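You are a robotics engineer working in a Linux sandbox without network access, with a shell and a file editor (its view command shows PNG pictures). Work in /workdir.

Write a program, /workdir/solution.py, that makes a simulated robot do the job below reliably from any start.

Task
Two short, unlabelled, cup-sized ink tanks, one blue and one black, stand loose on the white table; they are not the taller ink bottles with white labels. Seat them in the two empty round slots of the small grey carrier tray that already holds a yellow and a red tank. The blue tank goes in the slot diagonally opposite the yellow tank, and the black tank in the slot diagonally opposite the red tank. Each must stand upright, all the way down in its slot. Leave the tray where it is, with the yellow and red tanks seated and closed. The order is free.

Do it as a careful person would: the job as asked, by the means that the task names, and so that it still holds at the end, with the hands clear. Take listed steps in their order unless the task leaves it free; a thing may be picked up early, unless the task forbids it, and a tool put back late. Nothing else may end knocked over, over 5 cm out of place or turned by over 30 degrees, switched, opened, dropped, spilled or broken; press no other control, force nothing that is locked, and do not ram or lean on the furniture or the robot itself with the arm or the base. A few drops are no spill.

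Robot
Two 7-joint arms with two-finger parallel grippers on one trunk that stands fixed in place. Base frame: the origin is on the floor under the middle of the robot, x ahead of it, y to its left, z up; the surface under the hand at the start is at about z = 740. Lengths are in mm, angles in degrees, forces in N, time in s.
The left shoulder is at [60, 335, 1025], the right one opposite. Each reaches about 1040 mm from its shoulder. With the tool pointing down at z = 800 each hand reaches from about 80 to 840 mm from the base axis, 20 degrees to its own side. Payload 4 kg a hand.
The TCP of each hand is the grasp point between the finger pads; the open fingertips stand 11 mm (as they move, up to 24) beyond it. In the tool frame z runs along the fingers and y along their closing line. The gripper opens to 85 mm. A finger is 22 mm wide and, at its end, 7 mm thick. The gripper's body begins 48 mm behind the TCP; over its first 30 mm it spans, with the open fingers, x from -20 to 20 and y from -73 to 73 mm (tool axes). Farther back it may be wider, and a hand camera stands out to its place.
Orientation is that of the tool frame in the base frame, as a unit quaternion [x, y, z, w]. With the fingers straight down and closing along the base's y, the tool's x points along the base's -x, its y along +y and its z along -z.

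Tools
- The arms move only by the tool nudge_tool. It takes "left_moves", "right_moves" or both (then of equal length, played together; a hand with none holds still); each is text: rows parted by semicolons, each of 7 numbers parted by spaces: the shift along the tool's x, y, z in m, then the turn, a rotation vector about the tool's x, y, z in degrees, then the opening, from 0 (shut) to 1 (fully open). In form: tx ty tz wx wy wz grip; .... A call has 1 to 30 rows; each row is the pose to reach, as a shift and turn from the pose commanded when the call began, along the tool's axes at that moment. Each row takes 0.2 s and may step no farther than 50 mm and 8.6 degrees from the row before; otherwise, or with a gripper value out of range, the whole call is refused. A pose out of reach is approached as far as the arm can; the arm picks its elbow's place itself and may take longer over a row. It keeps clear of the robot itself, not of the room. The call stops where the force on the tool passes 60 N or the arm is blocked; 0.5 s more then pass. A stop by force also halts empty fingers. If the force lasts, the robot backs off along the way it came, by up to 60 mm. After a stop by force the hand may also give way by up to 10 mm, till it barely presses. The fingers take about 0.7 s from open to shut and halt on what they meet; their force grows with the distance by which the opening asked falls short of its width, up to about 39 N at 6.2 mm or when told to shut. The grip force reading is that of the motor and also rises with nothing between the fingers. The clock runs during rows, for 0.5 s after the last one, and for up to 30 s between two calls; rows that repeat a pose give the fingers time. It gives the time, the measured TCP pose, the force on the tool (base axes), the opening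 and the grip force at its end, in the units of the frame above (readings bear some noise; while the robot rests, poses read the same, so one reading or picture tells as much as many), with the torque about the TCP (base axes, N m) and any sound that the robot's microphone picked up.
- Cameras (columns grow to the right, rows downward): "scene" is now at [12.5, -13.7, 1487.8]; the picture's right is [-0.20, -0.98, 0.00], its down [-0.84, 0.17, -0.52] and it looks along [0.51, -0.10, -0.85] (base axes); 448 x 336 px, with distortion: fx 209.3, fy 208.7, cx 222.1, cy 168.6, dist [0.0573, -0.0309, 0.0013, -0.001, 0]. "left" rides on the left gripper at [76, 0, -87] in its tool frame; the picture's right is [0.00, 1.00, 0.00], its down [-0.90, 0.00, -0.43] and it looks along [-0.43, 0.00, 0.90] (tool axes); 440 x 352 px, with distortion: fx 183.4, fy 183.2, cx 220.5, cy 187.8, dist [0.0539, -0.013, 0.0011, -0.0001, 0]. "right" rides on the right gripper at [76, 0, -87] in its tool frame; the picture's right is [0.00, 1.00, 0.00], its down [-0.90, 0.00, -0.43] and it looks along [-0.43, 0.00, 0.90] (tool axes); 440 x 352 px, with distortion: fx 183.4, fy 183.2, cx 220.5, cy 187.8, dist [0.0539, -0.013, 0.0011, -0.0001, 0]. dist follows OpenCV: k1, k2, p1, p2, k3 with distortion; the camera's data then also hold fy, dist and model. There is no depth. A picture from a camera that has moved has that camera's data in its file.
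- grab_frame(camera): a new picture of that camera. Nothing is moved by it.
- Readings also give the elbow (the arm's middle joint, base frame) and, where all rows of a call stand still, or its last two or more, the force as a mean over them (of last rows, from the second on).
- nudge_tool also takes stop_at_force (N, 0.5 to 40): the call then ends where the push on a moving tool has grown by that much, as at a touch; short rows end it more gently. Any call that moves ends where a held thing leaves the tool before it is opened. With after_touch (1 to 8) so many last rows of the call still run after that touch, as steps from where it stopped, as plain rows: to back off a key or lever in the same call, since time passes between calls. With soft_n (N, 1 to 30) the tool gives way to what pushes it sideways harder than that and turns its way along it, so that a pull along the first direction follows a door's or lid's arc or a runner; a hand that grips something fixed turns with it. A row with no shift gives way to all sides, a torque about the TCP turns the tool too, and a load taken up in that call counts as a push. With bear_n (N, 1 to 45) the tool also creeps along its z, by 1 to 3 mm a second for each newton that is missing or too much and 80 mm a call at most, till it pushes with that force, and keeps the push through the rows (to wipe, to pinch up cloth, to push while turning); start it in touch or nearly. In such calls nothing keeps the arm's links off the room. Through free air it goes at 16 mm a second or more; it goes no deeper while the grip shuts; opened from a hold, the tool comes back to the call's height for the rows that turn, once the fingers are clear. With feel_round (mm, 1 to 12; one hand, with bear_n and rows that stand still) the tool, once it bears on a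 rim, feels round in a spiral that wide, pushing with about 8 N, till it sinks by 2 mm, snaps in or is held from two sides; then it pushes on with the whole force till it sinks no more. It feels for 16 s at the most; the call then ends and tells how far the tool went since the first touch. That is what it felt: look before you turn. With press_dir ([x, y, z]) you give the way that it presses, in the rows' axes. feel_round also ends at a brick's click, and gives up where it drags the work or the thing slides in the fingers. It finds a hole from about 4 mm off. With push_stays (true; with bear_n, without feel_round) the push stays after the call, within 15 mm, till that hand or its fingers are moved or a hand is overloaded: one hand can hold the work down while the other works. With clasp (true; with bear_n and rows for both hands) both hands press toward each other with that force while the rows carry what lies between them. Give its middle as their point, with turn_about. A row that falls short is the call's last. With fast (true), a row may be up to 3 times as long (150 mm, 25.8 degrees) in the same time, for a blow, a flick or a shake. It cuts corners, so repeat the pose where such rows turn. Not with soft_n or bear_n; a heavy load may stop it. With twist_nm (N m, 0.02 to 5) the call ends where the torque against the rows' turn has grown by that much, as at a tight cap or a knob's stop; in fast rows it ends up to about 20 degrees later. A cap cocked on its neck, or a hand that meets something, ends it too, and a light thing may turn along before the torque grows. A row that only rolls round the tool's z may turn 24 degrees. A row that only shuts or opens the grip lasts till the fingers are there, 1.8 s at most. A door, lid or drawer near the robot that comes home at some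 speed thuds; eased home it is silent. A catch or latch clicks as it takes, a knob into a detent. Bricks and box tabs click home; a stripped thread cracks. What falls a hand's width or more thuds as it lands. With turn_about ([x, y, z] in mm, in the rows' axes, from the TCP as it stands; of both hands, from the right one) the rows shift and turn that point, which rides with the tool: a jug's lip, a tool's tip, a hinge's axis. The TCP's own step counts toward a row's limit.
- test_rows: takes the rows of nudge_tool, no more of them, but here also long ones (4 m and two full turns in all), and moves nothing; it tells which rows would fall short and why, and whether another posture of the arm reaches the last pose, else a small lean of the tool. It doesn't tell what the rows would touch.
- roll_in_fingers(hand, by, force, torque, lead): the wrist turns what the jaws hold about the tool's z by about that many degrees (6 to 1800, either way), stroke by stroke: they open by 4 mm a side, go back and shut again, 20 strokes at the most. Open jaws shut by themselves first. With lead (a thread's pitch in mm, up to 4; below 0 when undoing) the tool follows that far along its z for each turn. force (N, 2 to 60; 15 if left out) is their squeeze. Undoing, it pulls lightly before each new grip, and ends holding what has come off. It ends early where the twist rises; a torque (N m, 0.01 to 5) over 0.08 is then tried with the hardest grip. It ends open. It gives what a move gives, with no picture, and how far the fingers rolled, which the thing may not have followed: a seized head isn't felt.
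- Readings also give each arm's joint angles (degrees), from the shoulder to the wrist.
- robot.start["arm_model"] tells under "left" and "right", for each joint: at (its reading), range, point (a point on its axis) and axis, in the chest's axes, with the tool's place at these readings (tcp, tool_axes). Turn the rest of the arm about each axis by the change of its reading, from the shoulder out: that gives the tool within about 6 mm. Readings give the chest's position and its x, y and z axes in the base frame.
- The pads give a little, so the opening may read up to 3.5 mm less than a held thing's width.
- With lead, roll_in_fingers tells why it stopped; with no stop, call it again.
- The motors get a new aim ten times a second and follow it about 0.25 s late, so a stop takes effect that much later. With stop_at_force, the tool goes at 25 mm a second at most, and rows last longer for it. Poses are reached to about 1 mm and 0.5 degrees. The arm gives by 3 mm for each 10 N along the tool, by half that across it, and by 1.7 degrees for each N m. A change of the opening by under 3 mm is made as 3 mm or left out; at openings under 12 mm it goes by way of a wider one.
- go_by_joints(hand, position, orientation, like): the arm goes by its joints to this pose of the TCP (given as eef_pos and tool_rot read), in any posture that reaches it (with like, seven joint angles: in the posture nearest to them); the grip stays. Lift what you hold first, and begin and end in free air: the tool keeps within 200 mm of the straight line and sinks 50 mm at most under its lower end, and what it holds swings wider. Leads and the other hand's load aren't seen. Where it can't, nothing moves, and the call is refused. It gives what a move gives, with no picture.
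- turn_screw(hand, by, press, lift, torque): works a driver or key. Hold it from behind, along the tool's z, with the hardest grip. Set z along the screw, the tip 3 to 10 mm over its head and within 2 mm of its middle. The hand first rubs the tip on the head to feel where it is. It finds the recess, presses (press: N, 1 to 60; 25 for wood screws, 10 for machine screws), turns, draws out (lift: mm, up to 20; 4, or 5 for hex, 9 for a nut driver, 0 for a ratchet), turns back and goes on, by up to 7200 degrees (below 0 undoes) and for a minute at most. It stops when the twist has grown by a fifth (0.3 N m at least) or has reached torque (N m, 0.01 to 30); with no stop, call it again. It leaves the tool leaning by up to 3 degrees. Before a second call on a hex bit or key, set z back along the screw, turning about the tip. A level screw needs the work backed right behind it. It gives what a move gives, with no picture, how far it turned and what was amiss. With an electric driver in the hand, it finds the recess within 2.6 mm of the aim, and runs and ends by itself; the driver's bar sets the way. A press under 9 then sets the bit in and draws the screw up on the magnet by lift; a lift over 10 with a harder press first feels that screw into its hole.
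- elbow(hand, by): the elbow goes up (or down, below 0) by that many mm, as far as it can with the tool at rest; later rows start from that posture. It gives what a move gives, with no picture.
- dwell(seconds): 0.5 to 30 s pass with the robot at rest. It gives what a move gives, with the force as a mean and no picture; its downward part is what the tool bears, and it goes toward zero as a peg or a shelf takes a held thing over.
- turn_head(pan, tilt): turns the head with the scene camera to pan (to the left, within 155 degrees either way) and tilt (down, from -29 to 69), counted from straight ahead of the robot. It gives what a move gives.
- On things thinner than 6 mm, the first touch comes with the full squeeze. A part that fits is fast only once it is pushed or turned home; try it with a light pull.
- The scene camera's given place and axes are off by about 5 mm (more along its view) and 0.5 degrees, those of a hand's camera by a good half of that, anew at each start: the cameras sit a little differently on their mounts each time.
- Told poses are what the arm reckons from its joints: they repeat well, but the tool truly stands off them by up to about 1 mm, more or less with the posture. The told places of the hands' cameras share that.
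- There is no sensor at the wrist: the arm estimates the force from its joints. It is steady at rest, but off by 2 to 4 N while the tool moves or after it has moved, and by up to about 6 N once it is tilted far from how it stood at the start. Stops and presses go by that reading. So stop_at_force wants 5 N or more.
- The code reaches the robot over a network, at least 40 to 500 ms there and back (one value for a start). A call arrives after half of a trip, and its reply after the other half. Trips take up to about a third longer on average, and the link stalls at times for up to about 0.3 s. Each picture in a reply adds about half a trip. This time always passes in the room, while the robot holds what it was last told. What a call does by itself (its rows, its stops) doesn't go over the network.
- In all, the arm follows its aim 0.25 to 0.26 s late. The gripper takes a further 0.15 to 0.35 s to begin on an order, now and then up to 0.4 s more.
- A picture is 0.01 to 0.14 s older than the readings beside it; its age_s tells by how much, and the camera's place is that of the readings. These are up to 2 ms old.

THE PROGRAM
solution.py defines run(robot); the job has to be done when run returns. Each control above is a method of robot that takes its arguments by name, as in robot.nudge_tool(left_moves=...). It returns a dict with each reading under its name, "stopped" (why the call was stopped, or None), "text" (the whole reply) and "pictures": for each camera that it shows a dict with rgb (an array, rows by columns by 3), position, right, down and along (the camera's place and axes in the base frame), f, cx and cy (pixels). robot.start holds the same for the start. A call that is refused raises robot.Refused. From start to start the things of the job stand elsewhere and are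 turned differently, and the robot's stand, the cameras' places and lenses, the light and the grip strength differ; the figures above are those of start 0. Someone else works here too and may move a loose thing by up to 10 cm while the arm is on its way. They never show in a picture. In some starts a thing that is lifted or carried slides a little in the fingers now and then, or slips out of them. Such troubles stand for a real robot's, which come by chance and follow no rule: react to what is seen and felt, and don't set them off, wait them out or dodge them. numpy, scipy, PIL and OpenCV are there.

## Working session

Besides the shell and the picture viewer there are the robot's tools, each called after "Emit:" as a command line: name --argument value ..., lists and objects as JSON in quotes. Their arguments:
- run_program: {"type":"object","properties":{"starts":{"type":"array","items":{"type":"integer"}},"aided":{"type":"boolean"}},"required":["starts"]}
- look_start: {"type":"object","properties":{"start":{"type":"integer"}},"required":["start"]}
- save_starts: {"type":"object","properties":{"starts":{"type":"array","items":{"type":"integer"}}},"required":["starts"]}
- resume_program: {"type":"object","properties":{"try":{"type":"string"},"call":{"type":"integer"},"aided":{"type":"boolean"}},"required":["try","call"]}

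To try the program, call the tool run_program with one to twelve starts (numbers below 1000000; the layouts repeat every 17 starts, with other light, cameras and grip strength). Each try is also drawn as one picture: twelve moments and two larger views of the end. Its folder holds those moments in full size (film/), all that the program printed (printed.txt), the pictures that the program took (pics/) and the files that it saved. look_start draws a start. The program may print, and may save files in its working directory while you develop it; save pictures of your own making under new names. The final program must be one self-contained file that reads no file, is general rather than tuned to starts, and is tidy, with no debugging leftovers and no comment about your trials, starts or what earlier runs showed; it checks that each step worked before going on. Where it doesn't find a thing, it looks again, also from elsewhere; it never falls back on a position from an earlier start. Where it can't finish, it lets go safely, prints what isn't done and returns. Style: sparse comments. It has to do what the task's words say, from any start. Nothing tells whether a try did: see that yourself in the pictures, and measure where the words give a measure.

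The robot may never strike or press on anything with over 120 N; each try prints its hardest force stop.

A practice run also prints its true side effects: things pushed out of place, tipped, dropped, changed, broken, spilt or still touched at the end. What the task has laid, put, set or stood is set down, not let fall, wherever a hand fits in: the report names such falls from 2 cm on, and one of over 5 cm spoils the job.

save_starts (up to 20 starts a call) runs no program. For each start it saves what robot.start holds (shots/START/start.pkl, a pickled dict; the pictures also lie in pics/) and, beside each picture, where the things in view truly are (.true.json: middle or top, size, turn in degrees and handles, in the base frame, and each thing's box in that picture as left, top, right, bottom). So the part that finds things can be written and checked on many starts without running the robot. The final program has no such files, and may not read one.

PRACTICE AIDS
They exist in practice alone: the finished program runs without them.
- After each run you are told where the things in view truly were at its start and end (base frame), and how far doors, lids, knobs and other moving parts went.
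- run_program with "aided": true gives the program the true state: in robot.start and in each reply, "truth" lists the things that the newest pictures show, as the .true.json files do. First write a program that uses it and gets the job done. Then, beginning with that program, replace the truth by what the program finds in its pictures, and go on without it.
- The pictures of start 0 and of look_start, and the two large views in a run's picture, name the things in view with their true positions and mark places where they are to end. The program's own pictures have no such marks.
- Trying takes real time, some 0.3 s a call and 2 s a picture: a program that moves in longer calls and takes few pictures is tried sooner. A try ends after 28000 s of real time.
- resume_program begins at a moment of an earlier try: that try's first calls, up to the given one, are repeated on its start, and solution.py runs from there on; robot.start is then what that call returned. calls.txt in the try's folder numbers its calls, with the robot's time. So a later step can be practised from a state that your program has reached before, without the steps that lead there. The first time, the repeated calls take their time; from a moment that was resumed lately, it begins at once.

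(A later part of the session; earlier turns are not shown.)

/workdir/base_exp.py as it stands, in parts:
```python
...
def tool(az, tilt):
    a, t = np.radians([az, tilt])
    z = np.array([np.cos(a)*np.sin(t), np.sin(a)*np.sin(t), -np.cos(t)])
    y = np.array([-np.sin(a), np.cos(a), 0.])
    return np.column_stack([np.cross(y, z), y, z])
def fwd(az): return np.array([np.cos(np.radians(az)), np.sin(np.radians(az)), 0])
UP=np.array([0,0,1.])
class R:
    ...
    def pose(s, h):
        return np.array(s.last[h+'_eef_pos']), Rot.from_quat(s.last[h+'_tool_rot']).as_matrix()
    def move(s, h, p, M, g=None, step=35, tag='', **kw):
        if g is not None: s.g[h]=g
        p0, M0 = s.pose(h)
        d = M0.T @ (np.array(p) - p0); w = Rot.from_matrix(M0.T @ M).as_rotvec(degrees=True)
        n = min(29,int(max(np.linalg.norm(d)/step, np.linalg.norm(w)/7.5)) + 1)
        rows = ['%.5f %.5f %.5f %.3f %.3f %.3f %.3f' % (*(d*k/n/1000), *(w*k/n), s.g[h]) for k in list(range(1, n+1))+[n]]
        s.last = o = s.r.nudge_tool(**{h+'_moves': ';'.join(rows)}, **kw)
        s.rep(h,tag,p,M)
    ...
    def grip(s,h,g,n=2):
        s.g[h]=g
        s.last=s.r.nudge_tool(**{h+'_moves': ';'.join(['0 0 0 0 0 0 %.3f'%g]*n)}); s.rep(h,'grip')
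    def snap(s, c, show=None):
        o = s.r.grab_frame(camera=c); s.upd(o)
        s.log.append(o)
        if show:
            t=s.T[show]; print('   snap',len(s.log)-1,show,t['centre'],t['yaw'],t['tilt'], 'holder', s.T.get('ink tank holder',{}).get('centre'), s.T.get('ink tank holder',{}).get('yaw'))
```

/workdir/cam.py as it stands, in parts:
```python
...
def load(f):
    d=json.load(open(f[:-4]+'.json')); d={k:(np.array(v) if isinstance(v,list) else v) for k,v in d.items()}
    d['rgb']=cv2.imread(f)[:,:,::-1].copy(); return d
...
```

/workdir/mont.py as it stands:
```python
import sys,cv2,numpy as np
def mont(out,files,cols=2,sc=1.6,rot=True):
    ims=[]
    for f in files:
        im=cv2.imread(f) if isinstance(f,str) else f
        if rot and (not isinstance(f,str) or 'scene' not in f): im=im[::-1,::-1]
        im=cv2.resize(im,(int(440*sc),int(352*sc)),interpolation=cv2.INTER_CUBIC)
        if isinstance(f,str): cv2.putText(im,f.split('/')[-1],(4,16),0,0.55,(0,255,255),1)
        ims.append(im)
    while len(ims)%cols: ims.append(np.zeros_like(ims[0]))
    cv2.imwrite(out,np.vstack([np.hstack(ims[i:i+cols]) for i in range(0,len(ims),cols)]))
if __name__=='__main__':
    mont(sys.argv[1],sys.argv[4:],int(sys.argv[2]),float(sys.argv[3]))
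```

```bash
cd /workdir; sed -e 's/\["right joints.*//' runs/003_start0/printed.txt | cut -c1-200; python - <<'E'
import pickle,cv2
from mont import mont
L=pickle.load(open('runs/003_start0/log.pkl','rb'))
g=lambda i:list(L[i]['pictures'].values())[0]['rgb'][:,:,::-1]
mont('m1.png',[g(i) for i in (1,4,7,8,10,13)],3,1.3)
mont('m2.png',[g(i) for i in (15,18,21,22,24,27)],3,1.3)
E
```

```text
over 3.7 [567.4  31.9 912.2] err (array([-0.6,  0. ,  0.2]), array([0.2, 0.2, 0.3])) F [-2.2, 2.0, 1.0] w 85.2 0.1 q [ -3.  42. -47. 110. 115.  14.  93.] None 
   snap 0 sealed cyan ink tank [578.0, 43.0, 782.0] 93.0 0 holder [750.0, -50.0, 746.0] -90.0
 5.6 [568.2  31.8 841.9] err (array([ 0.2, -0.1, -0.1]), array([-0.2, -0.2, -0.2])) F [-1.6, 2.1, 1.7] w 85.2 0.1 q [ -5.  56. -54. 112. 133.  28.  85.] None 
   snap 1 sealed cyan ink tank [578.0, 43.0, 782.0] 93.0 0 holder [750.0, -50.0, 746.0] -90.0
 7.5 [568.5  31.4 802.1] err (array([ 0.5, -0.5,  0.1]), array([-0.2, -0.2, -0.2])) F [-2.2, 1.7, 1.2] w 85.2 0.0 q [ -6.  63. -55. 112. 140.  32.  83.] None 
fix 8.7 [567.5  31.8 801.7] err (array([-0.5, -0.1, -0.3]), array([-0. ,  0.3,  0.2])) F [-2.2, 1.9, 1.9] w 85.2 0.0 q [ -6.  63. -55. 112. 139.  31.  83.] None 
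   snap 2 sealed cyan ink tank [578.0, 43.0, 782.0] 93.0 0 holder [750.0, -50.0, 746.0] -90.0
grip 10.6 [567.4  32.  801.7] err None F [-2.3, 1.8, 1.9] w 53.1 0.1 q [ -6.  63. -55. 112. 139.  31.  83.] None 
   snap 3 sealed cyan ink tank [578.0, 43.0, 782.0] 93.0 0 holder [750.0, -50.0, 746.0] -90.0
grip 13.0 [567.4  31.9 801.8] err None F [-2.3, 1.9, 1.9] w 40.8 38.2 q [ -6.  63. -55. 112. 139.  31.  83.] None 
   snap 4 sealed cyan ink tank [577.0, 44.0, 782.0] 94.0 0 holder [750.0, -50.0, 746.0] -90.0
lift 14.9 [568.4  32.2 842.3] err (array([0.4, 0.3, 0.3]), array([-0.1, -0. , -0.3])) F [-3.4, 3.4, -0.9] w 40.8 39.0 q [ -5.  56. -54. 112. 133.  27.  84.] None 
   snap 5 sealed cyan ink tank [579.0, 44.0, 822.0] 93.0 1 holder [750.0, -50.0, 746.0] -90.0
carry 17.6 [ 726.3 -117.7  904.5] err (array([ 0.3,  0.3, -0.5]), array([-0.2, -0. ,  0.3])) F [-1.3, 2.2, -0.7] w 40.8 38.2 q [ -4.  44. -18.  90. 127. -19.  87.] None 
   snap 6 sealed cyan ink tank [737.0, -107.0, 884.0] 91.0 0 holder [750.0, -50.0, 746.0] -90.0
 19.5 [ 740.6 -103.2  824.8] err (array([ 0.4,  0.6, -0.2]), array([ 0.3,  0.1, -0.2])) F [-2.7, 2.1, -0.4] w 40.8 38.2 q [ -8.  56. -27.  88. 124.  -9.  97.] None 
   snap 7 sealed cyan ink tank [751.0, -92.0, 805.0] 90.0 0 holder [750.0, -50.0, 746.0] -90.0
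 21.8 [760.8 -83.2 816.8] err (array([-0.6, -0.6, -0.2]), array([ 0.2, -0.2, -0.1])) F [-1.9, 2.4, -0.4] w 40.8 38.8 q [ -3.  57. -23.  83. 124. -10.  95.] None 
 22.9 [761.4 -82.1 817.6] err (array([0. , 0.5, 0.6]), array([-0.2,  0.3, -0.1])) F [-1.9, 2.2, -0.3] w 40.8 38.3 q [ -2.  57. -20.  82. 124. -12.  93.] None 
 24.1 [760.8 -83.2 816.7] err (array([-0.6, -0.6, -0.3]), array([ 0.1, -0.2,  0.4])) F [-2.8, 1.9, -0.1] w 40.8 38.3 q [ -3.  57. -23.  83. 124. -11.  95.] None 
   snap 8 sealed cyan ink tank [772.0, -72.0, 797.0] 91.0 1 holder [750.0, -50.0, 746.0] -90.0
down 27.4 [762.  -82.6 805.2] err (array([0.6, 0. , 4.2]), array([ 0. , -0.2, -0.1])) F [-3.1, 1.4, 2.4] w 40.8 37.8 q [ -4.  59. -24.  82. 123.  -9.  96.] stopped in row 9 (right hand): the force on 
   snap 10 sealed cyan ink tank [773.0, -71.0, 785.0] 90.0 1 holder [750.0, -50.0, 746.0] -90.0
grip 29.1 [761.9 -82.5 805.2] err None F [-3.3, 1.7, 2.3] w 54.9 0.1 q [ -4.  59. -24.  82. 123.  -9.  96.] None 
   snap 11 sealed cyan ink tank [773.0, -71.0, 785.0] 90.0 0 holder [750.0, -50.0, 746.0] -90.0
 31.2 [ 740.8 -104.   815. ] err (array([ 0.1, -0.3, -0.2]), array([ 0.1, -0.3, -0.1])) F [-2.2, 2.4, 0.5] w 54.9 0.2 q [ -9.  57. -29.  88. 123.  -7. 100.] None 
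   snap 12 sealed cyan ink tank [773.0, -71.0, 785.0] 90.0 0 holder [750.0, -50.0, 746.0] -90.0
 33.1 [ 733.6 -109.3  914.9] err (array([-0. ,  1.5, -0.3]), array([-0.1,  0.2, -0.1])) F [-3.5, 1.9, 0.0] w 54.9 0.0 q [ -0.  43. -13.  87. 126. -22.  84.] None 
   snap 13 sealed cyan ink tank [773.0, -71.0, 785.0] 90.0 0 holder [750.0, -50.0, 746.0] -90.0
over 36.0 [ 549.7 -167.6  912.7] err (array([ 0.7, -1.6,  0.7]), array([-0.2,  0. ,  0.1])) F [-1.9, 0.3, -0.1] w 84.9 0.1 q [  1.  32. -44. 126. 106.  48.  51.] None 
   snap 14 sealed black ink tank [564.0, -167.0, 782.0] 131.0 0 holder [750.0, -50.0, 746.0] -90.0
 37.9 [ 548.5 -164.5  841.3] err (array([-0.5,  1.5, -0.7]), array([ 0.3, -0.1,  0. ])) F [-2.2, 0.9, 0.2] w 84.9 0.1 q [  5.  44. -40. 129. 120.  57.  36.] None 
   snap 15 sealed black ink tank [564.0, -167.0, 782.0] 131.0 0 holder [750.0, -50.0, 746.0] -90.0
 39.9 [ 549.8 -166.7  802. ] err (array([ 0.8, -0.7,  0. ]), array([-0.2,  0.2, -0. ])) F [-1.6, 1.1, 0.2] w 84.9 0.0 q [  6.  51. -39. 129. 126.  62.  32.] None 
fix 41.0 [ 548.2 -166.5  802.4] err (array([-0.8, -0.5,  0.4]), array([0.3, 0.1, 0. ])) F [-1.3, 1.5, 0.4] w 84.9 0.1 q [  5.  52. -39. 129. 126.  62.  31.] None 
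   snap 16 sealed black ink tank [564.0, -167.0, 782.0] 131.0 0 holder [750.0, -50.0, 746.0] -90.0
grip 43.1 [ 548.2 -166.4  802.2] err None F [-1.3, 1.5, 0.4] w 52.8 0.1 q [  5.  52. -39. 129. 126.  62.  31.] None 
   snap 17 sealed black ink tank [564.0, -167.0, 782.0] 131.0 0 holder [750.0, -50.0, 746.0] -90.0
grip 45.7 [ 548.1 -166.4  802.3] err None F [-1.5, 1.6, 0.5] w 40.8 38.2 q [  5.  52. -39. 129. 126.  62.  31.] None 
   snap 18 sealed black ink tank [564.0, -167.0, 782.0] 131.0 0 holder [750.0, -50.0, 746.0] -90.0
lift 47.6 [ 549.7 -165.   842.7] err (array([0.7, 1. , 0.7]), array([-0.2, -0.1, -0. ])) F [-3.0, -0.2, -0.9] w 40.8 38.2 q [  5.  44. -41. 128. 119.  57.  37.] None 
   snap 19 sealed black ink tank [565.0, -166.0, 822.0] 131.0 1 holder [750.0, -50.0, 746.0] -90.0
carry 50.3 [ 681.6 -118.2  905.1] err (array([-0.4, -0.2,  0.1]), array([ 0.2, -0.3,  0.1])) F [-2.4, 1.5, -0.6] w 40.8 38.1 q [-16.  44. -36.  99. 148.  -8.  72.] None 
   snap 20 sealed black ink tank [693.0, -107.0, 884.0] 180.0 1 holder [750.0, -50.0, 746.0] -90.0
 52.3 [ 695.4 -103.8  824.3] err (array([-0.8,  0. , -0.7]), array([-0.1,  0.1,  0.2])) F [-1.7, 1.4, 0.2] w 40.8 38.2 q [-15.  56. -39.  97. 150.   1.  76.] None 
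   snap 21 sealed black ink tank [707.0, -92.0, 804.0] -180.0 0 holder [750.0, -50.0, 746.0] -90.0
 54.4 [718.  -83.1 817.1] err (array([ 0.6, -0.5,  0.1]), array([-0. ,  0.1, -0.2])) F [-2.5, 1.7, 0.1] w 40.8 37.8 q [-10.  57. -35.  92. 148.  -0.  75.] None 
 55.5 [717.  -82.7 816.4] err (array([-0.4, -0.1, -0.6]), array([ 0. ,  0.1, -0.3])) F [-1.7, 1.4, -0.4] w 40.8 39.0 q [-10.  57. -35.  92. 148.  -0.  75.] None 
 56.6 [718.1 -83.  817.2] err (array([ 0.7, -0.4,  0.2]), array([-0.1, -0.4,  0.3])) F [-2.1, 1.3, 0.2] w 40.8 38.7 q [-10.  58. -36.  92. 149.  -0.  76.] None 
   snap 22 sealed black ink tank [729.0, -71.0, 797.0] -180.0 1 holder [750.0, -50.0, 746.0] -90.0
down 60.1 [717.  -82.5 805.5] err (array([-0.4,  0.1,  4.5]), array([0. , 0.2, 0.3])) F [-2.3, 1.2, 1.8] w 40.8 38.1 q [-11.  59. -36.  92. 149.   0.  76.] stopped in row 10 (right hand): the force on
   snap 24 sealed black ink tank [728.0, -71.0, 785.0] -180.0 0 holder [750.0, -50.0, 746.0] -90.0
grip 62.0 [717.  -82.5 805.5] err None F [-2.0, 1.6, 1.5] w 54.9 0.0 q [-11.  59. -36.  92. 149.   0.  76.] None 
   snap 25 sealed black ink tank [728.0, -71.0, 785.0] -180.0 0 holder [750.0, -50.0, 746.0] -90.0
 64.1 [ 696.5 -103.7  816.1] err (array([0.7, 0. , 0.6]), array([-0.1, -0.4, -0.2])) F [-2.9, 2.6, 1.0] w 54.9 0.1 q [-15.  57. -40.  98. 150.   4.  77.] None 
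   snap 26 sealed black ink tank [728.0, -71.0, 785.0] -180.0 0 holder [750.0, -50.0, 746.0] -90.0
 66.2 [ 688.2 -111.   914.9] err (array([-0.5, -0.2, -0.6]), array([0.2, 0.3, 0.1])) F [-3.2, 1.7, 1.9] w 54.9 0.0 q [-12.  42. -32.  97. 144. -11.  73.] None 
   snap 27 sealed black ink tank [728.0, -71.0, 785.0] -180.0 0 holder [750.0, -50.0, 746.0] -90.0
```

View /workdir/m1.png

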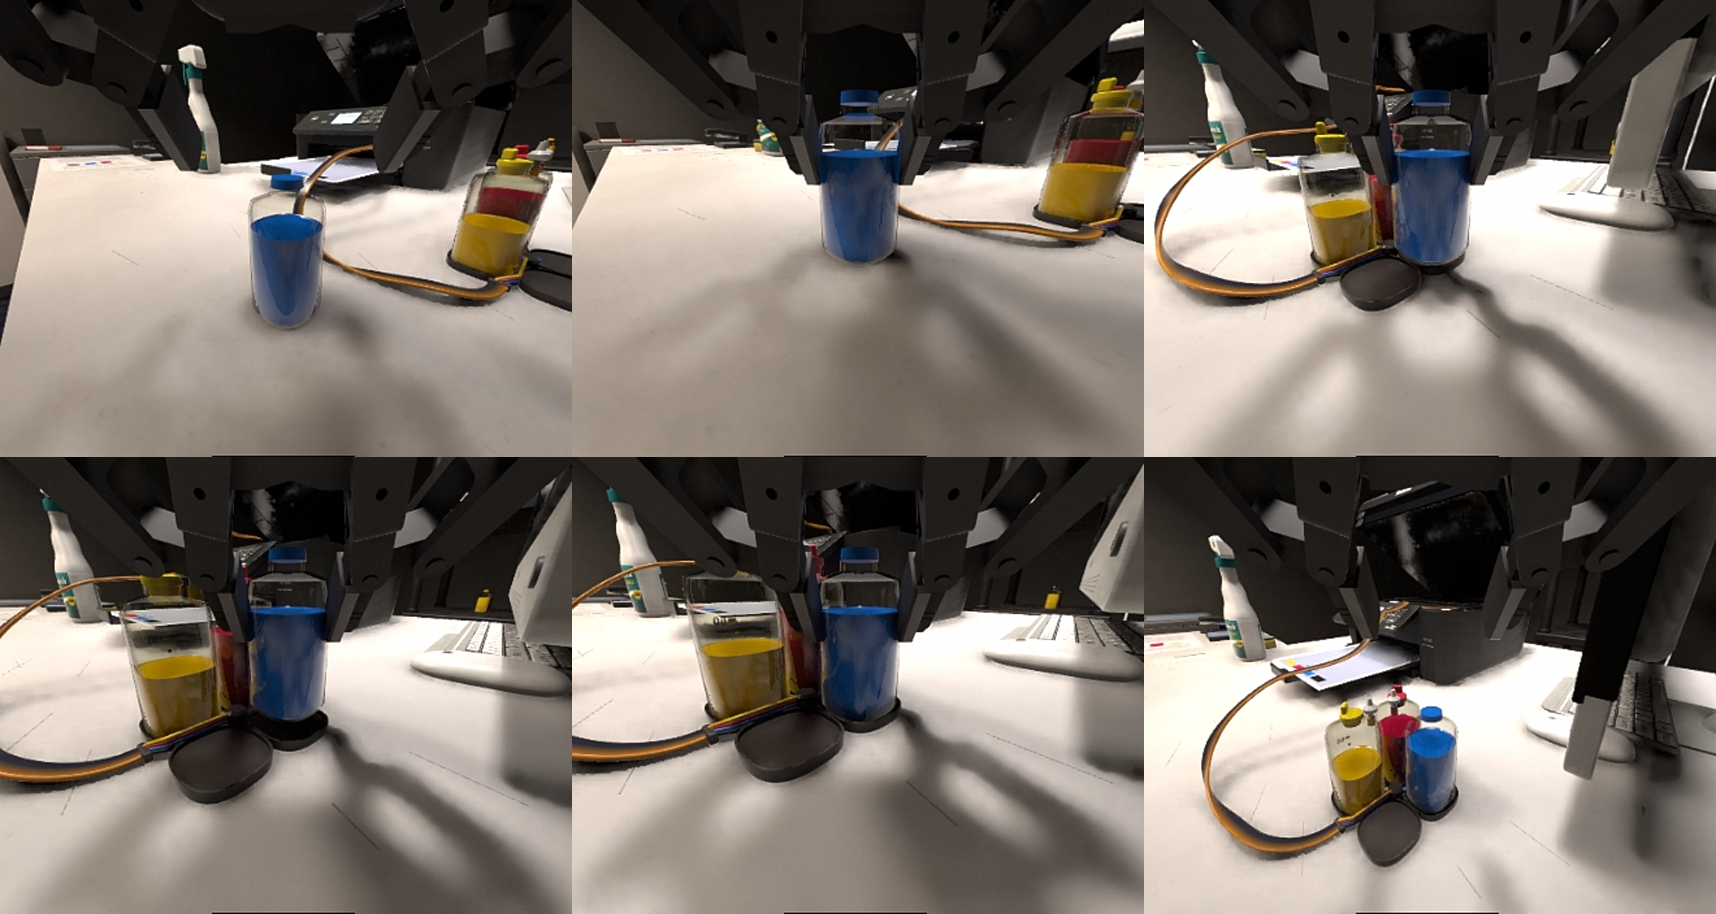

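View /workdir/m2.png

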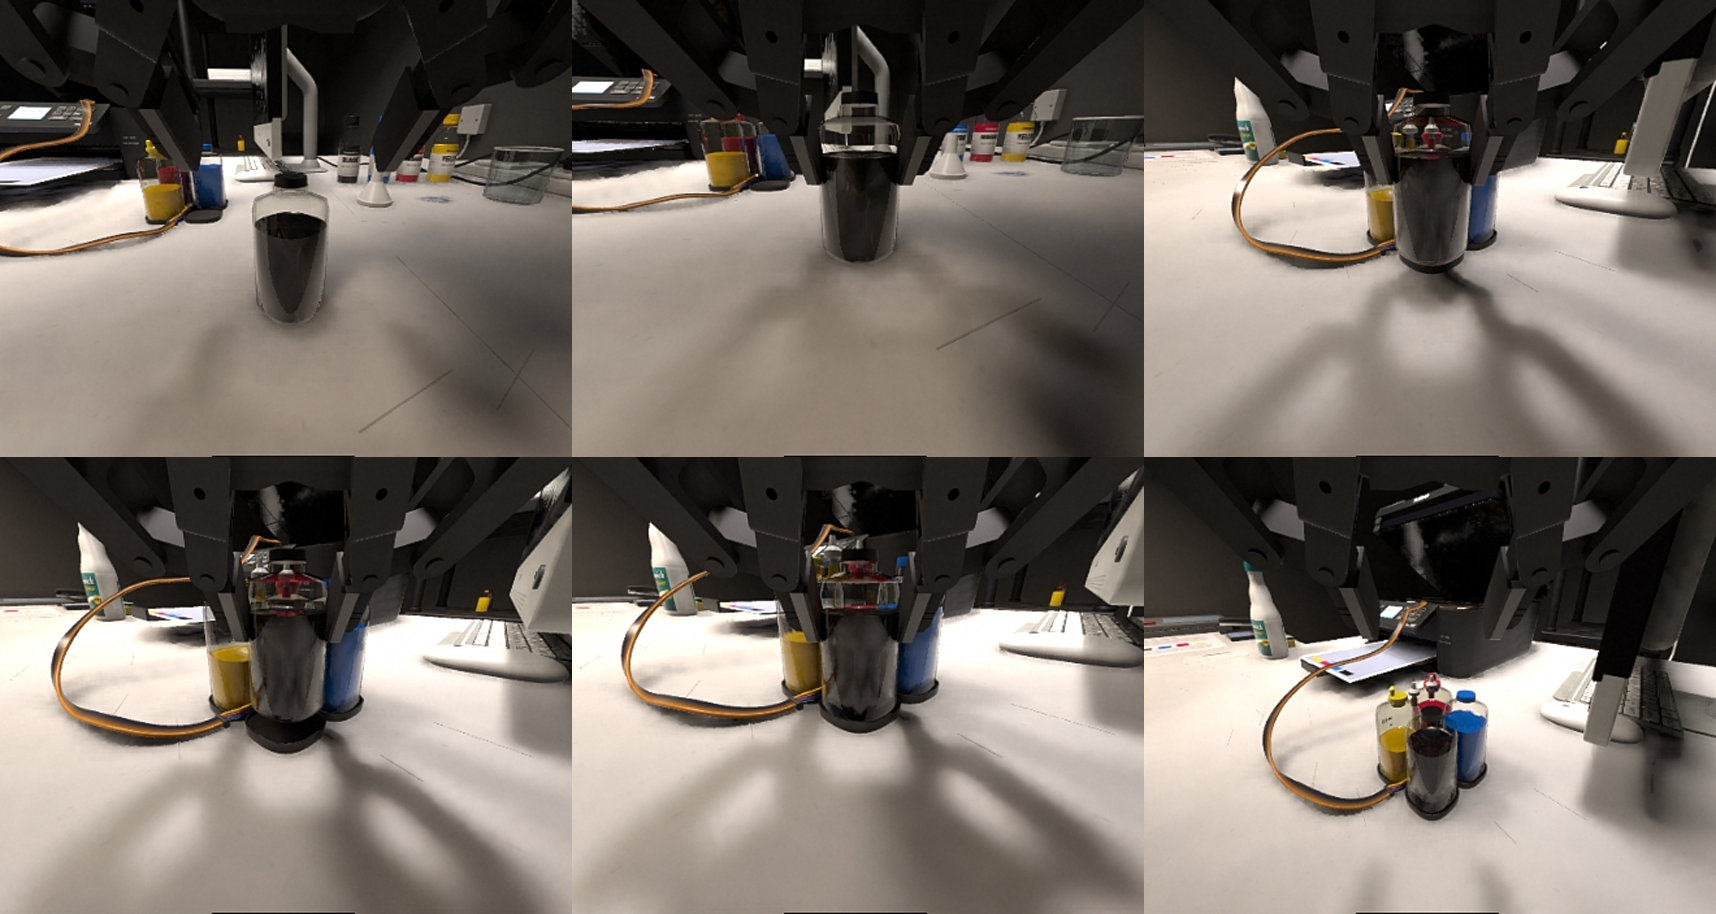

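```bash
cd /workdir; cat base_exp.py > solution.py; cat >> solution.py <<'E'
def run(robot):
    r = R(robot); h='right'
    name, seat = ('sealed cyan ink tank','black tank seat')
    for dyaw in (0,20,45):
        t=r.T[name]; c=np.array(t['centre']); c[2]=802
        nat=np.degrees(np.arctan2(c[1]+335,c[0]-60))-10
        az=nat+(t['yaw']+45-dyaw-nat+45)%90-45
        M=tool(az,45); p=c-15*fwd(az); p0,M0=p,M
        r.move(h,p+UP*110,M,1,tag='over %d'%dyaw)
        r.move(h,p,M,step=20); r.grip(h,0); r.snap(h,name)
        r.move(h,p+UP*60,M,step=25,tag='lift'); r.snap(h,name)
        s=np.array(r.T[seat]['top']); s[2]=805
        M=tool(45,45); p=s-15*fwd(45)
        r.move(h,p+UP*60-fwd(45)*50,M,tag='carry')
        for off in ([(0,0),(-1.5,0),(-2.5,0),(-4,0),(0,-1.5),(0,-2.5),(0,-4),(2,0),(0,2),(-2,-2)] if dyaw==0 else [(0,0),(-1,-1)]):
            q=p+np.array([*off,0])
            r.move(h,q+UP*14,M,step=15,tag='OFF %s'%(off,)); r.snap(h,name)
            r.move(h,q-UP*4,M,step=2,stop_at_force=6,tag='down'); r.snap(h,name)
            r.move(h,q+UP*14,M,step=15,tag='up')
        r.move(h,p+UP*60-fwd(45)*50,M,tag='carry')
        r.move(h,p0+UP*60,M0); r.move(h,p0+UP*8,M0); r.move(h,p0-UP*4,M0,step=2,stop_at_force=6,tag='down'); r.grip(h,1); r.snap(h,name)
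        r.move(h,p0+UP*110,M0); r.snap(h,name)
    pickle.dump(r.log, open('log.pkl', 'wb'))
E
```

```text
(no output)
```

Emit:
run_program --starts '[0]' --aided true

```text
start 0: the program ran to its end; ended at 156 s after 115 calls; force stops 0; side effects: none; picture: runs/004_start0/film.png
truly, at the start (base frame, mm): sealed cyan ink tank middle [578.0, 43.0, 782.0], turned 93.0 degrees; cyan tank seat top [772.0, -72.0, 743.0], turned -90.0 degrees; sealed black ink tank middle [564.0, -167.0, 782.0], turned 131.0 degrees; black tank seat top [727.0, -72.0, 743.0], turned -90.0 degrees; funnel middle [775.0, -315.0, 769.0], turned -70.0 degrees; yellow ink tank middle [727.0, -28.0, 782.0], turned -90.0 degrees; magenta tank stopper middle [773.0, -28.0, 825.0], turned -90.0 degrees; ink tube middle [776.0, 98.0, 821.0]; magenta ink tank middle [773.0, -28.0, 782.0], turned -90.0 degrees; ink tank holder middle [750.0, -50.0, 746.0], turned -90.0 degrees
truly, at the end (base frame, mm): sealed cyan ink tank middle [579.0, 43.0, 782.0], turned 94.0 degrees; cyan tank seat top [772.0, -73.0, 743.0], turned -90.0 degrees; sealed black ink tank middle [564.0, -167.0, 782.0], turned 131.0 degrees; black tank seat top [727.0, -72.0, 743.0], turned -90.0 degrees; yellow tank stopper middle [727.0, -28.0, 825.0], turned -90.0 degrees; air filter middle [738.0, -38.0, 830.0], turned -90.0 degrees; yellow ink tank middle [727.0, -28.0, 782.0], turned -90.0 degrees; air filter middle [761.0, -38.0, 830.0], turned -90.0 degrees; ink tube middle [776.0, 97.0, 821.0]; magenta tank stopper middle [772.0, -29.0, 825.0], turned -90.0 degrees; magenta ink tank middle [772.0, -29.0, 782.0], turned -90.0 degrees; ink tank holder middle [749.0, -51.0,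 746.0], turned -90.0 degrees; computer power button middle [828.0, -156.0, 826.0], slid to -0.0 (shut 0.0, open 2.0); start key middle [913.0, 168.0, 858.0], slid to -0.0 (shut 0.0, open 1.0); stop key middle [913.0, 200.0, 858.0], slid to -0.0 (shut 0.0, open 1.0); control panel middle [928.0, 255.0, 861.0], turned to 57.0 degrees (shut 0.0, open 72.0)
truly, parts that move: control panel turns from 0 (shut) to 72 (open) degrees: 57 at the start, 57 to 57 on the way, 57 at the end; output tray slides from 0 (shut) to 160 (open) mm: 160 at the start, 160 to 160 on the way, 160 at the end; mouse button slides from 0 (shut) to 1 (open) mm: -0 at the start, -0 to -0 on the way, -0 at the end; start key slides from 0 (shut) to 1 (open) mm: -0 at the start, -0 to -0 on the way, -0 at the end; feed key slides from 0 (shut) to 1 (open) mm: -0 at the start, -0 to -0 on the way, -0 at the end; tab key slides from 0 (shut) to 2 (open) mm: -0 at the start, -0 to -0 on the way, -0 at the end; computer power button slides from 0 (shut) to 2 (open) mm: -0 at the start, -0 to -0 on the way, -0 at the end; escape key slides from 0 (shut) to 2 (open) mm: -0 at the start, -0 to -0 on the way, -0 at the end
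ed; the commanded pose now lies on the row's line, as far along as the tool got ["right joints allow a turn about the tool's z of: [360.0, -120.0]", "stopped in row 10 (right hand): the force on the tool changed by as much as was asked; the commanded pose now lies on the row's line, as far along as the tool got"]
   snap 37 sealed cyan ink tank [727.0, -72.0, 785.0] 135.0 0 holder [749.0, -51.0, 746.0] -90.0
up 143.0 [715.3 -83.7 818.7] err (array([-0.1, -0.1, -0.3]), array([ 0. ,  0.1, -0. ])) F [-1.8, 2.5, -1.8] w 38.4 37.7 q [-10.  57. -36.  93. 138.  -0.  86.] None ["right joints allow a turn about the tool's z of: [360.0, -120.0]"]
carry 145.1 [ 682.  -116.7  865.2] err (array([1. , 1.3, 0.2]), array([-0.1, -0.1,  0. ])) F [-2.4, 2.3, -1.6] w 38.4 37.6 q [-16.  49. -38. 100. 137.  -2.  86.] None ["right joints allow a turn about the tool's z of: [300.0, -120.0]"]
 147.4 [563.8  41.4 862.2] err (array([-0.2, -0.6,  0.2]), array([0.2, 0.1, 0. ])) F [-2.0, 1.4, -2.3] w 38.4 37.6 q [ 27.  48. -38. 103. 100.  55.  56.] None ["right joints allow a turn about the tool's z of: [260.0, -120.0]"]
 148.8 [563.2  41.8 809.5] err (array([-0.8, -0.2, -0.5]), array([-0.1, -0.1, -0.2])) F [-2.6, 0.6, -1.3] w 38.4 38.1 q [ 29.  55. -35. 104. 108.  56.  48.] None ["right joints allow a turn about the tool's z of: [260.0, -130.0]"]
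down 150.9 [564.8  41.9 802.7] err (array([ 0.8, -0.1,  4.7]), array([-0. , -0.2,  0.3])) F [-3.0, 1.0, 0.5] w 38.4 37.1 q [ 29.  55. -35. 104. 109.  56.  48.] stopped in row 7 (right hand): the force on the tool changed by as much as was asked; the commanded pose now lies on the row's line, as far along as the tool got ["right joints allow a turn about the tool's z of: [270.0, -130.0]", "stopped in row 7 (right hand): the force on the tool changed by as much as was asked; the commanded pose now lies on the row's line, as far along as the tool got"]
grip 152.9 [564.8  41.9 802.7] err None F [-3.1, 1.0, -0.1] w 85.2 0.1 q [ 29.  55. -35. 104. 109.  56.  48.] None ["right joints allow a turn about the tool's z of: [270.0, -130.0]"]
   snap 38 sealed cyan ink tank [579.0, 43.0, 782.0] 94.0 0 holder [749.0, -51.0, 746.0] -90.0
 155.1 [563.7  42.5 911.6] err (array([-0.3,  0.5, -0.4]), array([ 0. , -0.1, -0.1])) F [-1.3, 0.7, -0.4] w 85.2 0.0 q [ 26.  43. -40. 101.  93.  55.  64.] None ["right joints allow a turn about the tool's z of: [240.0, -110.0]"]
   snap 39 sealed cyan ink tank [579.0, 43.0, 782.0] 94.0 0 holder [749.0, -51.0, 746.0] -90.0
```

```bash
cd /workdir; d=$(ls -d runs/*|tail -1); sed -e 's/\["right joints.*//' -e 's/array//g' -e 's/q \[[^]]*\]//' -e 's/sealed cyan ink tank//' $d/printed.txt | grep -v '^up' | cut -c1-140
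```

```text
over 0 3.7 [567.4  31.9 912.2] err (([-0.6,  0. ,  0.2]), ([0.2, 0.2, 0.3])) F [-2.2, 2.0, 1.0] w 85.2 0.1  None 
 5.8 [568.8  32.  801.8] err (([ 0.8,  0.1, -0.2]), ([-0.2, -0. , -0. ])) F [-1.5, 2.4, 1.0] w 85.2 0.2  None 
grip 8.3 [568.5  31.2 802.2] err None F [-1.5, 2.8, 0.8] w 40.8 38.7  None 
   snap 0  [578.0, 42.0, 782.0] 94.0 0 holder [750.0, -50.0, 746.0] -90.0
lift 10.2 [568.3  31.9 861.4] err (([ 0.3,  0. , -0.6]), ([-0.1, -0.1, -0.2])) F [-3.3, 1.7, -1.3] w 40.8 38.4  None 
   snap 1  [578.0, 43.0, 841.0] 94.0 0 holder [750.0, -50.0, 746.0] -90.0
carry 12.9 [ 680.7 -118.3  865.3] err (([-0.3, -0.3,  0.3]), ([ 0.2, -0.1,  0.1])) F [-2.8, 2.8, -0.3] w 40.8 38.2  None 
OFF (0, 0) 14.8 [716.4 -81.5 819.1] err (([0. , 1.1, 0.1]), ([-0.4,  0.1, -0.3])) F [-3.7, 3.0, 0.1] w 40.8 38.4  None 
   snap 2  [726.0, -72.0, 798.0] 90.0 0 holder [750.0, -50.0, 746.0] -90.0
down 18.4 [716.7 -82.8 805.6] err (([ 0.3, -0.2,  4.6]), ([ 0.2, -0.2,  0.2])) F [-2.6, 2.4, 1.9] w 40.8 38.2  stopped in row 11 (right hand
   snap 3  [727.0, -72.0, 785.0] 91.0 0 holder [750.0, -50.0, 746.0] -90.0
OFF (-1.5, 0) 21.1 [715.2 -82.4 819.1] err (([0.3, 0.2, 0.1]), ([-0.3, -0.1, -0.2])) F [-1.2, 2.6, -0.2] w 40.8 38.3  None 
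   snap 4  [725.0, -72.0, 798.0] 90.0 0 holder [750.0, -50.0, 746.0] -90.0
down 24.4 [716.2 -82.9 805.5] err (([ 1.3, -0.3,  4.5]), ([-0. , -0.2,  0.2])) F [-2.6, 2.8, 2.4] w 40.8 38.4  stopped in row 11 (right hand
   snap 5  [726.0, -72.0, 785.0] 91.0 0 holder [750.0, -50.0, 746.0] -90.0
OFF (-2.5, 0) 27.1 [713.4 -82.2 818.9] err (([-0.5,  0.4, -0.1]), ([-0. , -0.2, -0.3])) F [-3.2, 2.7, 0.6] w 40.8 38.5  None 
   snap 6  [724.0, -72.0, 798.0] 90.0 0 holder [750.0, -50.0, 746.0] -90.0
down 29.9 [714.1 -82.1 808.3] err (([0.2, 0.5, 7.3]), ([ 0. ,  0.4, -0.3])) F [-3.2, 1.5, 2.0] w 40.8 38.8  stopped in row 8 (right hand): t
   snap 7  [724.0, -72.0, 787.0] 90.0 0 holder [750.0, -50.0, 746.0] -90.0
OFF (-4, 0) 32.6 [712.4 -82.7 818.7] err (([ 0. , -0.1, -0.3]), ([-0.1, -0.1,  0.1])) F [-2.3, 2.0, 0.9] w 40.8 38.1  None 
   snap 8  [723.0, -72.0, 798.0] 91.0 0 holder [750.0, -50.0, 746.0] -90.0
down 35.6 [712.9 -83.  808.3] err (([ 0.5, -0.4,  7.3]), ([ 0. , -0.1,  0.2])) F [-2.8, 2.0, 1.7] w 40.8 38.2  stopped in row 9 (right hand)
   snap 9  [723.0, -72.0, 787.0] 91.0 0 holder [750.0, -50.0, 746.0] -90.0
OFF (0, -1.5) 38.3 [716.3 -83.6 818.8] err (([-0.1,  0.5, -0.2]), ([0.3, 0.1, 0.1])) F [-3.1, 2.1, -0.1] w 40.8 38.5  None 
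   snap 10  [726.0, -73.0, 798.0] 91.0 1 holder [750.0, -50.0, 746.0] -90.0
down 41.5 [716.5 -83.7 805.5] err (([0.1, 0.4, 4.5]), ([ 0.2, -0.1,  0.1])) F [-1.6, 2.1, 1.3] w 40.8 38.0  stopped in row 10 (right hand): 
   snap 11  [727.0, -73.0, 785.0] 91.0 0 holder [749.0, -51.0, 746.0] -90.0
OFF (0, -2.5) 44.1 [716.9 -84.9 819.8] err (([0.5, 0.2, 0.8]), ([-0.3, -0.1, -0.4])) F [-2.9, 4.0, 0.0] w 40.8 38.7  None 
   snap 12  [727.0, -75.0, 799.0] 90.0 0 holder [749.0, -51.0, 746.0] -90.0
down 47.4 [717.2 -84.4 805.4] err (([0.8, 0.7, 4.4]), ([0.3, 0. , 0.3])) F [-2.6, 3.5, 1.8] w 40.8 38.3  stopped in row 11 (right hand): the
   snap 13  [727.0, -74.0, 785.0] 91.0 0 holder [749.0, -51.0, 746.0] -90.0
OFF (0, -4) 50.0 [716.5 -85.9 819.5] err (([0.1, 0.7, 0.5]), ([-0. , -0.2,  0.2])) F [-1.8, 0.9, -0.2] w 40.8 38.2  None 
   snap 14  [726.0, -76.0, 798.0] 91.0 0 holder [749.0, -51.0, 746.0] -90.0
down 53.0 [716.5 -86.5 808.4] err (([0.1, 0.1, 7.4]), ([-0.1, -0.3,  0.3])) F [-1.3, 0.8, 3.0] w 40.8 38.5  stopped in row 9 (right hand): t
   snap 15  [727.0, -76.0, 787.0] 91.0 0 holder [749.0, -51.0, 746.0] -90.0
OFF (2, 0) 55.6 [718.  -82.6 818.8] err (([-0.4,  0. , -0.2]), ([ 0. , -0.2,  0.3])) F [-2.3, 1.9, -0.1] w 40.8 38.5  None 
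   snap 16  [728.0, -72.0, 798.0] 91.0 0 holder [749.0, -51.0, 746.0] -90.0
down 58.8 [718.4 -82.7 805.6] err (([ 0. , -0.1,  4.6]), ([ 0.1,  0.2, -0.3])) F [-3.0, 2.1, 2.4] w 40.8 38.3  stopped in row 10 (right hand
   snap 17  [728.0, -72.0, 785.0] 90.0 1 holder [750.0, -51.0, 746.0] -90.0
OFF (0, 2) 61.4 [716.5 -80.7 819.4] err (([ 0.1, -0.1,  0.4]), ([-0.1, -0.1, -0. ])) F [-3.8, 2.2, 0.4] w 40.8 38.5  None 
   snap 18  [727.0, -70.0, 798.0] 91.0 0 holder [750.0, -51.0, 746.0] -90.0
down 64.7 [716.9 -81.6 805.5] err (([ 0.5, -1. ,  4.5]), ([-0. , -0.3, -0.1])) F [-3.3, 1.1, 2.1] w 40.8 38.7  stopped in row 11 (right hand
   snap 19  [727.0, -71.0, 785.0] 90.0 0 holder [750.0, -50.0, 746.0] -90.0
OFF (-2, -2) 67.4 [713.8 -85.2 818.5] err (([-0.6, -0.6, -0.5]), ([-0. ,  0.1, -0.2])) F [-2.0, 1.5, 0.0] w 40.8 38.0  None 
   snap 20  [724.0, -74.0, 798.0] 90.0 0 holder [750.0, -50.0, 746.0] -90.0
down 70.4 [714.7 -85.  808.4] err (([ 0.3, -0.4,  7.4]), ([-0.2, -0.3,  0.4])) F [-1.8, 2.0, 1.2] w 40.8 38.8  stopped in row 9 (right hand)
   snap 21  [725.0, -74.0, 787.0] 91.0 1 holder [750.0, -50.0, 746.0] -90.0
carry 73.2 [ 680.5 -118.4  863.8] err (([-0.5, -0.4, -1.2]), ([-0.2,  0.3, -0.2])) F [-1.1, 0.7, -0.5] w 40.8 38.9  None 
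 75.5 [567.5  32.  862.5] err (([-0.5,  0.1,  0.5]), ([0.1, 0.1, 0.4])) F [-3.2, 2.1, -1.0] w 40.8 38.2  None 
 76.9 [568.2  31.7 809.5] err (([ 0.2, -0.2, -0.5]), ([ 0. , -0.4, -0.2])) F [-2.0, 2.0, 1.6] w 40.8 38.4  None 
down 79.2 [568.4  31.9 802.3] err (([0.4, 0. , 4.3]), ([ 0.3, -0.6, -0.1])) F [-2.0, 1.8, 1.9] w 40.8 38.0  stopped in row 7 (right hand): t
grip 80.9 [568.1  31.9 802.2] err None F [-2.2, 2.0, 1.6] w 85.2 0.1  None 
   snap 22  [578.0, 43.0, 782.0] 93.0 0 holder [750.0, -50.0, 746.0] -90.0
 83.1 [568.2  32.2 912.1] err (([0.2, 0.3, 0.1]), ([ 0.2, -0.2, -0.1])) F [-3.3, 2.0, -0.9] w 85.2 0.2  None 
   snap 23  [578.0, 43.0, 782.0] 93.0 0 holder [750.0, -50.0, 746.0] -90.0
over 20 85.0 [564.7  36.3 911.7] err (([-0.1,  0.3, -0.3]), ([-0.3,  0.4,  0.1])) F [-2.8, 1.3, -0.5] w 85.2 0.1  None 
 87.1 [564.8  36.  802. ] err (([0., 0., 0.]), ([-0.1, -0. ,  0.1])) F [-2.2, 1.1, -0.5] w 85.2 0.0  None 
grip 89.4 [565.   35.8 802.5] err None F [-1.6, 0.8, -0.5] w 40.5 38.1  None 
   snap 24  [578.0, 43.0, 782.0] 93.0 0 holder [750.0, -50.0, 746.0] -90.0
lift 91.3 [564.7  36.1 862.4] err (([-0.1,  0.1,  0.4]), ([ 0. , -0.1, -0.2])) F [-1.9, 1.3, -1.6] w 40.5 38.3  None 
   snap 25  [578.0, 43.0, 841.0] 93.0 0 holder [750.0, -50.0, 746.0] -90.0
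carry 94.6 [ 682.8 -117.1  864.4] err (([ 1.8,  0.9, -0.6]), ([-0. ,  0. ,  0.2])) F [-3.3, 2.0, 0.0] w 40.5 38.4  None 
OFF (0, 0) 97.3 [715.7 -83.2 818.6] err (([-0.7, -0.6, -0.4]), ([-0.1,  0. ,  0.3])) F [-2.8, 1.3, -0.7] w 40.5 38.3  None 
   snap 26  [726.0, -73.0, 797.0] 111.0 0 holder [750.0, -50.0, 746.0] -90.0
down 100.5 [716.5 -82.5 805.9] err (([0.1, 0.1, 4.9]), ([-0.1, -0.1, -0.2])) F [-3.3, 1.6, 0.4] w 40.5 37.4  stopped in row 10 (right hand):
   snap 27  [727.0, -72.0, 785.0] 110.0 0 holder [750.0, -50.0, 746.0] -90.0
OFF (-1, -1) 103.1 [715.8 -83.5 819.7] err (([0.4, 0.1, 0.7]), ([ 0.4, -0.1,  0.2])) F [-2.3, 1.9, 0.5] w 40.5 37.7  None 
   snap 28  [726.0, -73.0, 799.0] 111.0 0 holder [750.0, -50.0, 746.0] -90.0
down 106.5 [716.3 -82.7 805.5] err (([0.9, 0.9, 4.5]), ([ 0.2, -0.4,  0.2])) F [-2.3, 1.7, 3.3] w 40.5 38.1  stopped in row 11 (right hand):
   snap 29  [727.0, -72.0, 785.0] 111.0 0 holder [750.0, -50.0, 746.0] -90.0
carry 109.3 [ 680.9 -118.4  863.7] err (([-0.1, -0.4, -1.3]), ([-0.1,  0.3, -0.1])) F [-3.5, 2.1, -2.0] w 40.5 37.8  None 
 111.5 [564.6  36.4 862.5] err (([-0.2,  0.4,  0.5]), ([ 0.1, -0.2, -0. ])) F [-1.8, 0.5, -0.2] w 40.5 38.2  None 
 112.8 [565.   35.7 810.1] err (([ 0.2, -0.3,  0.1]), ([0. , 0. , 0.1])) F [-1.9, 2.4, -1.6] w 40.5 38.1  None 
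down 115.1 [565.7  35.9 802.6] err (([ 0.9, -0.1,  4.6]), ([ 0.1, -0.1,  0.1])) F [-2.8, 2.4, 0.9] w 40.5 38.1  stopped in row 7 (right hand
grip 117.0 [565.8  35.6 802.5] err None F [-2.7, 2.3, 0.4] w 85.2 0.0  None 
   snap 30  [579.0, 43.0, 782.0] 94.0 0 holder [750.0, -50.0, 746.0] -90.0
 119.2 [563.9  36.2 912.1] err (([-0.9,  0.2,  0.1]), ([ 0.1, -0.1, -0. ])) F [-3.3, 2.0, -0.9] w 85.2 0.0  None 
   snap 31  [579.0, 43.0, 782.0] 94.0 0 holder [750.0, -50.0, 746.0] -90.0
over 45 121.3 [564.6  41.9 911.6] err (([ 0.6, -0.1, -0.4]), ([-0. ,  0.3, -0. ])) F [-2.5, 0.3, 0.1] w 85.2 0.1  None 
 123.5 [564.4  42.1 802.4] err (([0.4, 0.1, 0.4]), ([-0.1, -0.1,  0.1])) F [-2.8, -0.4, 0.8] w 85.2 0.2  None 
grip 125.9 [564.4  42.1 802.4] err None F [-3.0, -0.3, 0.8] w 38.4 38.6  None 
   snap 32  [579.0, 43.0, 782.0] 94.0 0 holder [750.0, -50.0, 746.0] -90.0
lift 127.9 [564.   41.9 861.7] err (([-0. , -0.1, -0.3]), ([-0.,  0., -0.])) F [-2.2, 0.0, -1.4] w 38.4 38.6  None 
   snap 33  [579.0, 43.0, 841.0] 94.0 0 holder [750.0, -50.0, 746.0] -90.0
carry 130.6 [ 680.9 -118.5  865.3] err (([-0.1, -0.5,  0.3]), ([-0.1, -0.3, -0. ])) F [-2.2, 0.8, -1.0] w 38.4 37.9  None 
OFF (0, 0) 132.6 [716.5 -82.7 818.8] err (([ 0.1, -0.1, -0.2]), ([0.1, 0.3, 0. ])) F [-1.7, 0.9, -1.0] w 38.4 38.0  None 
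   snap 34  [726.0, -72.0, 798.0] 135.0 0 holder [750.0, -50.0, 746.0] -90.0
down 135.7 [716.3 -82.9 806. ] err (([-0.1, -0.3,  5. ]), ([ 0. , -0.5, -0. ])) F [-2.0, 1.7, 1.7] w 38.4 38.4  stopped in row 10 (right han
   snap 35  [727.0, -72.0, 785.0] 135.0 0 holder [750.0, -50.0, 746.0] -90.0
OFF (-1, -1) 138.4 [715.8 -84.  818.7] err (([ 0.4, -0.4, -0.3]), ([ 0. ,  0.1, -0. ])) F [-1.9, 2.3, -0.1] w 38.4 37.8  None 
   snap 36  [726.0, -73.0, 797.0] 135.0 0 holder [750.0, -50.0, 746.0] -90.0
down 141.5 [716.1 -83.  806.2] err (([0.7, 0.6, 5.2]), ([-0.1, -0.5, -0.1])) F [-2.2, 3.5, 2.5] w 38.4 37.8  stopped in row 10 (right hand):
   snap 37  [727.0, -72.0, 785.0] 135.0 0 holder [749.0, -51.0, 746.0] -90.0
carry 145.1 [ 682.  -116.7  865.2] err (([1. , 1.3, 0.2]), ([-0.1, -0.1,  0. ])) F [-2.4, 2.3, -1.6] w 38.4 37.6  None 
 147.4 [563.8  41.4 862.2] err (([-0.2, -0.6,  0.2]), ([0.2, 0.1, 0. ])) F [-2.0, 1.4, -2.3] w 38.4 37.6  None 
 148.8 [563.2  41.8 809.5] err (([-0.8, -0.2, -0.5]), ([-0.1, -0.1, -0.2])) F [-2.6, 0.6, -1.3] w 38.4 38.1  None 
down 150.9 [564.8  41.9 802.7] err (([ 0.8, -0.1,  4.7]), ([-0. , -0.2,  0.3])) F [-3.0, 1.0, 0.5] w 38.4 37.1  stopped in row 7 (right hand
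grip 152.9 [564.8  41.9 802.7] err None F [-3.1, 1.0, -0.1] w 85.2 0.1  None 
   snap 38  [579.0, 43.0, 782.0] 94.0 0 holder [749.0, -51.0, 746.0] -90.0
 155.1 [563.7  42.5 911.6] err (([-0.3,  0.5, -0.4]), ([ 0. , -0.1, -0.1])) F [-1.3, 0.7, -0.4] w 85.2 0.0  None 
   snap 39  [579.0, 43.0, 782.0] 94.0 0 holder [749.0, -51.0, 746.0] -90.0
```

```bash
cd /workdir; cat base_exp.py > solution.py; cat >> solution.py <<'E'
import sys,io
def run(robot):
    r = R(robot); h='right'; name='sealed black ink tank'
    so=sys.stdout; sys.stdout=open('full.txt','w')
    def rel(tag):
        r.snap(h); t=r.T[name]; p,M=r.pose(h); d=np.array(t['centre'])-p; f=np.array([M[1,1],-M[0,1],0])
        print(tag,len(r.log)-1,'t',r.last['time_s'],t['centre'],'rel',np.array([d@f,d@M[:,1],d[2]]),'tilt',t['tilt'],'yaw',t['yaw'],'w',r.last[h+'_grip_width'],(r.last['stopped'] or '')[:90],file=open('sum.txt','a'))
    for k in range(2):
        for j in range(2):
            t=r.T[name]; c=np.array(t['centre']); c[2]=802
            az=np.degrees(np.arctan2(c[1]+335,c[0]-60))
            M=tool(az,45); p=c-15*fwd(az)
            r.move(h,p+UP*110,M,1); rel('over')
        if t['tilt']>20: break
        r.move(h,p,M,step=20); rel('at'); r.grip(h,0); rel('grip')
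        r.move(h,p+UP*40,M,step=20); rel('lift')
        r.move(h,p+UP*100,M,step=20); rel('lift2')
        r.move(h,[560,-250,900],tool(30,45)); rel('carry')
        r.move(h,p+UP*100,M); rel('carry2')
        r.move(h,p+UP*25,M); rel('low')
        r.move(h,p-UP*4,M,step=2,stop_at_force=6); rel('down'); r.grip(h,1); rel('open')
        r.move(h,p+UP*110,M)
    pickle.dump(r.log, open('log.pkl', 'wb')); sys.stdout=so
E
```

```text
(no output)
```

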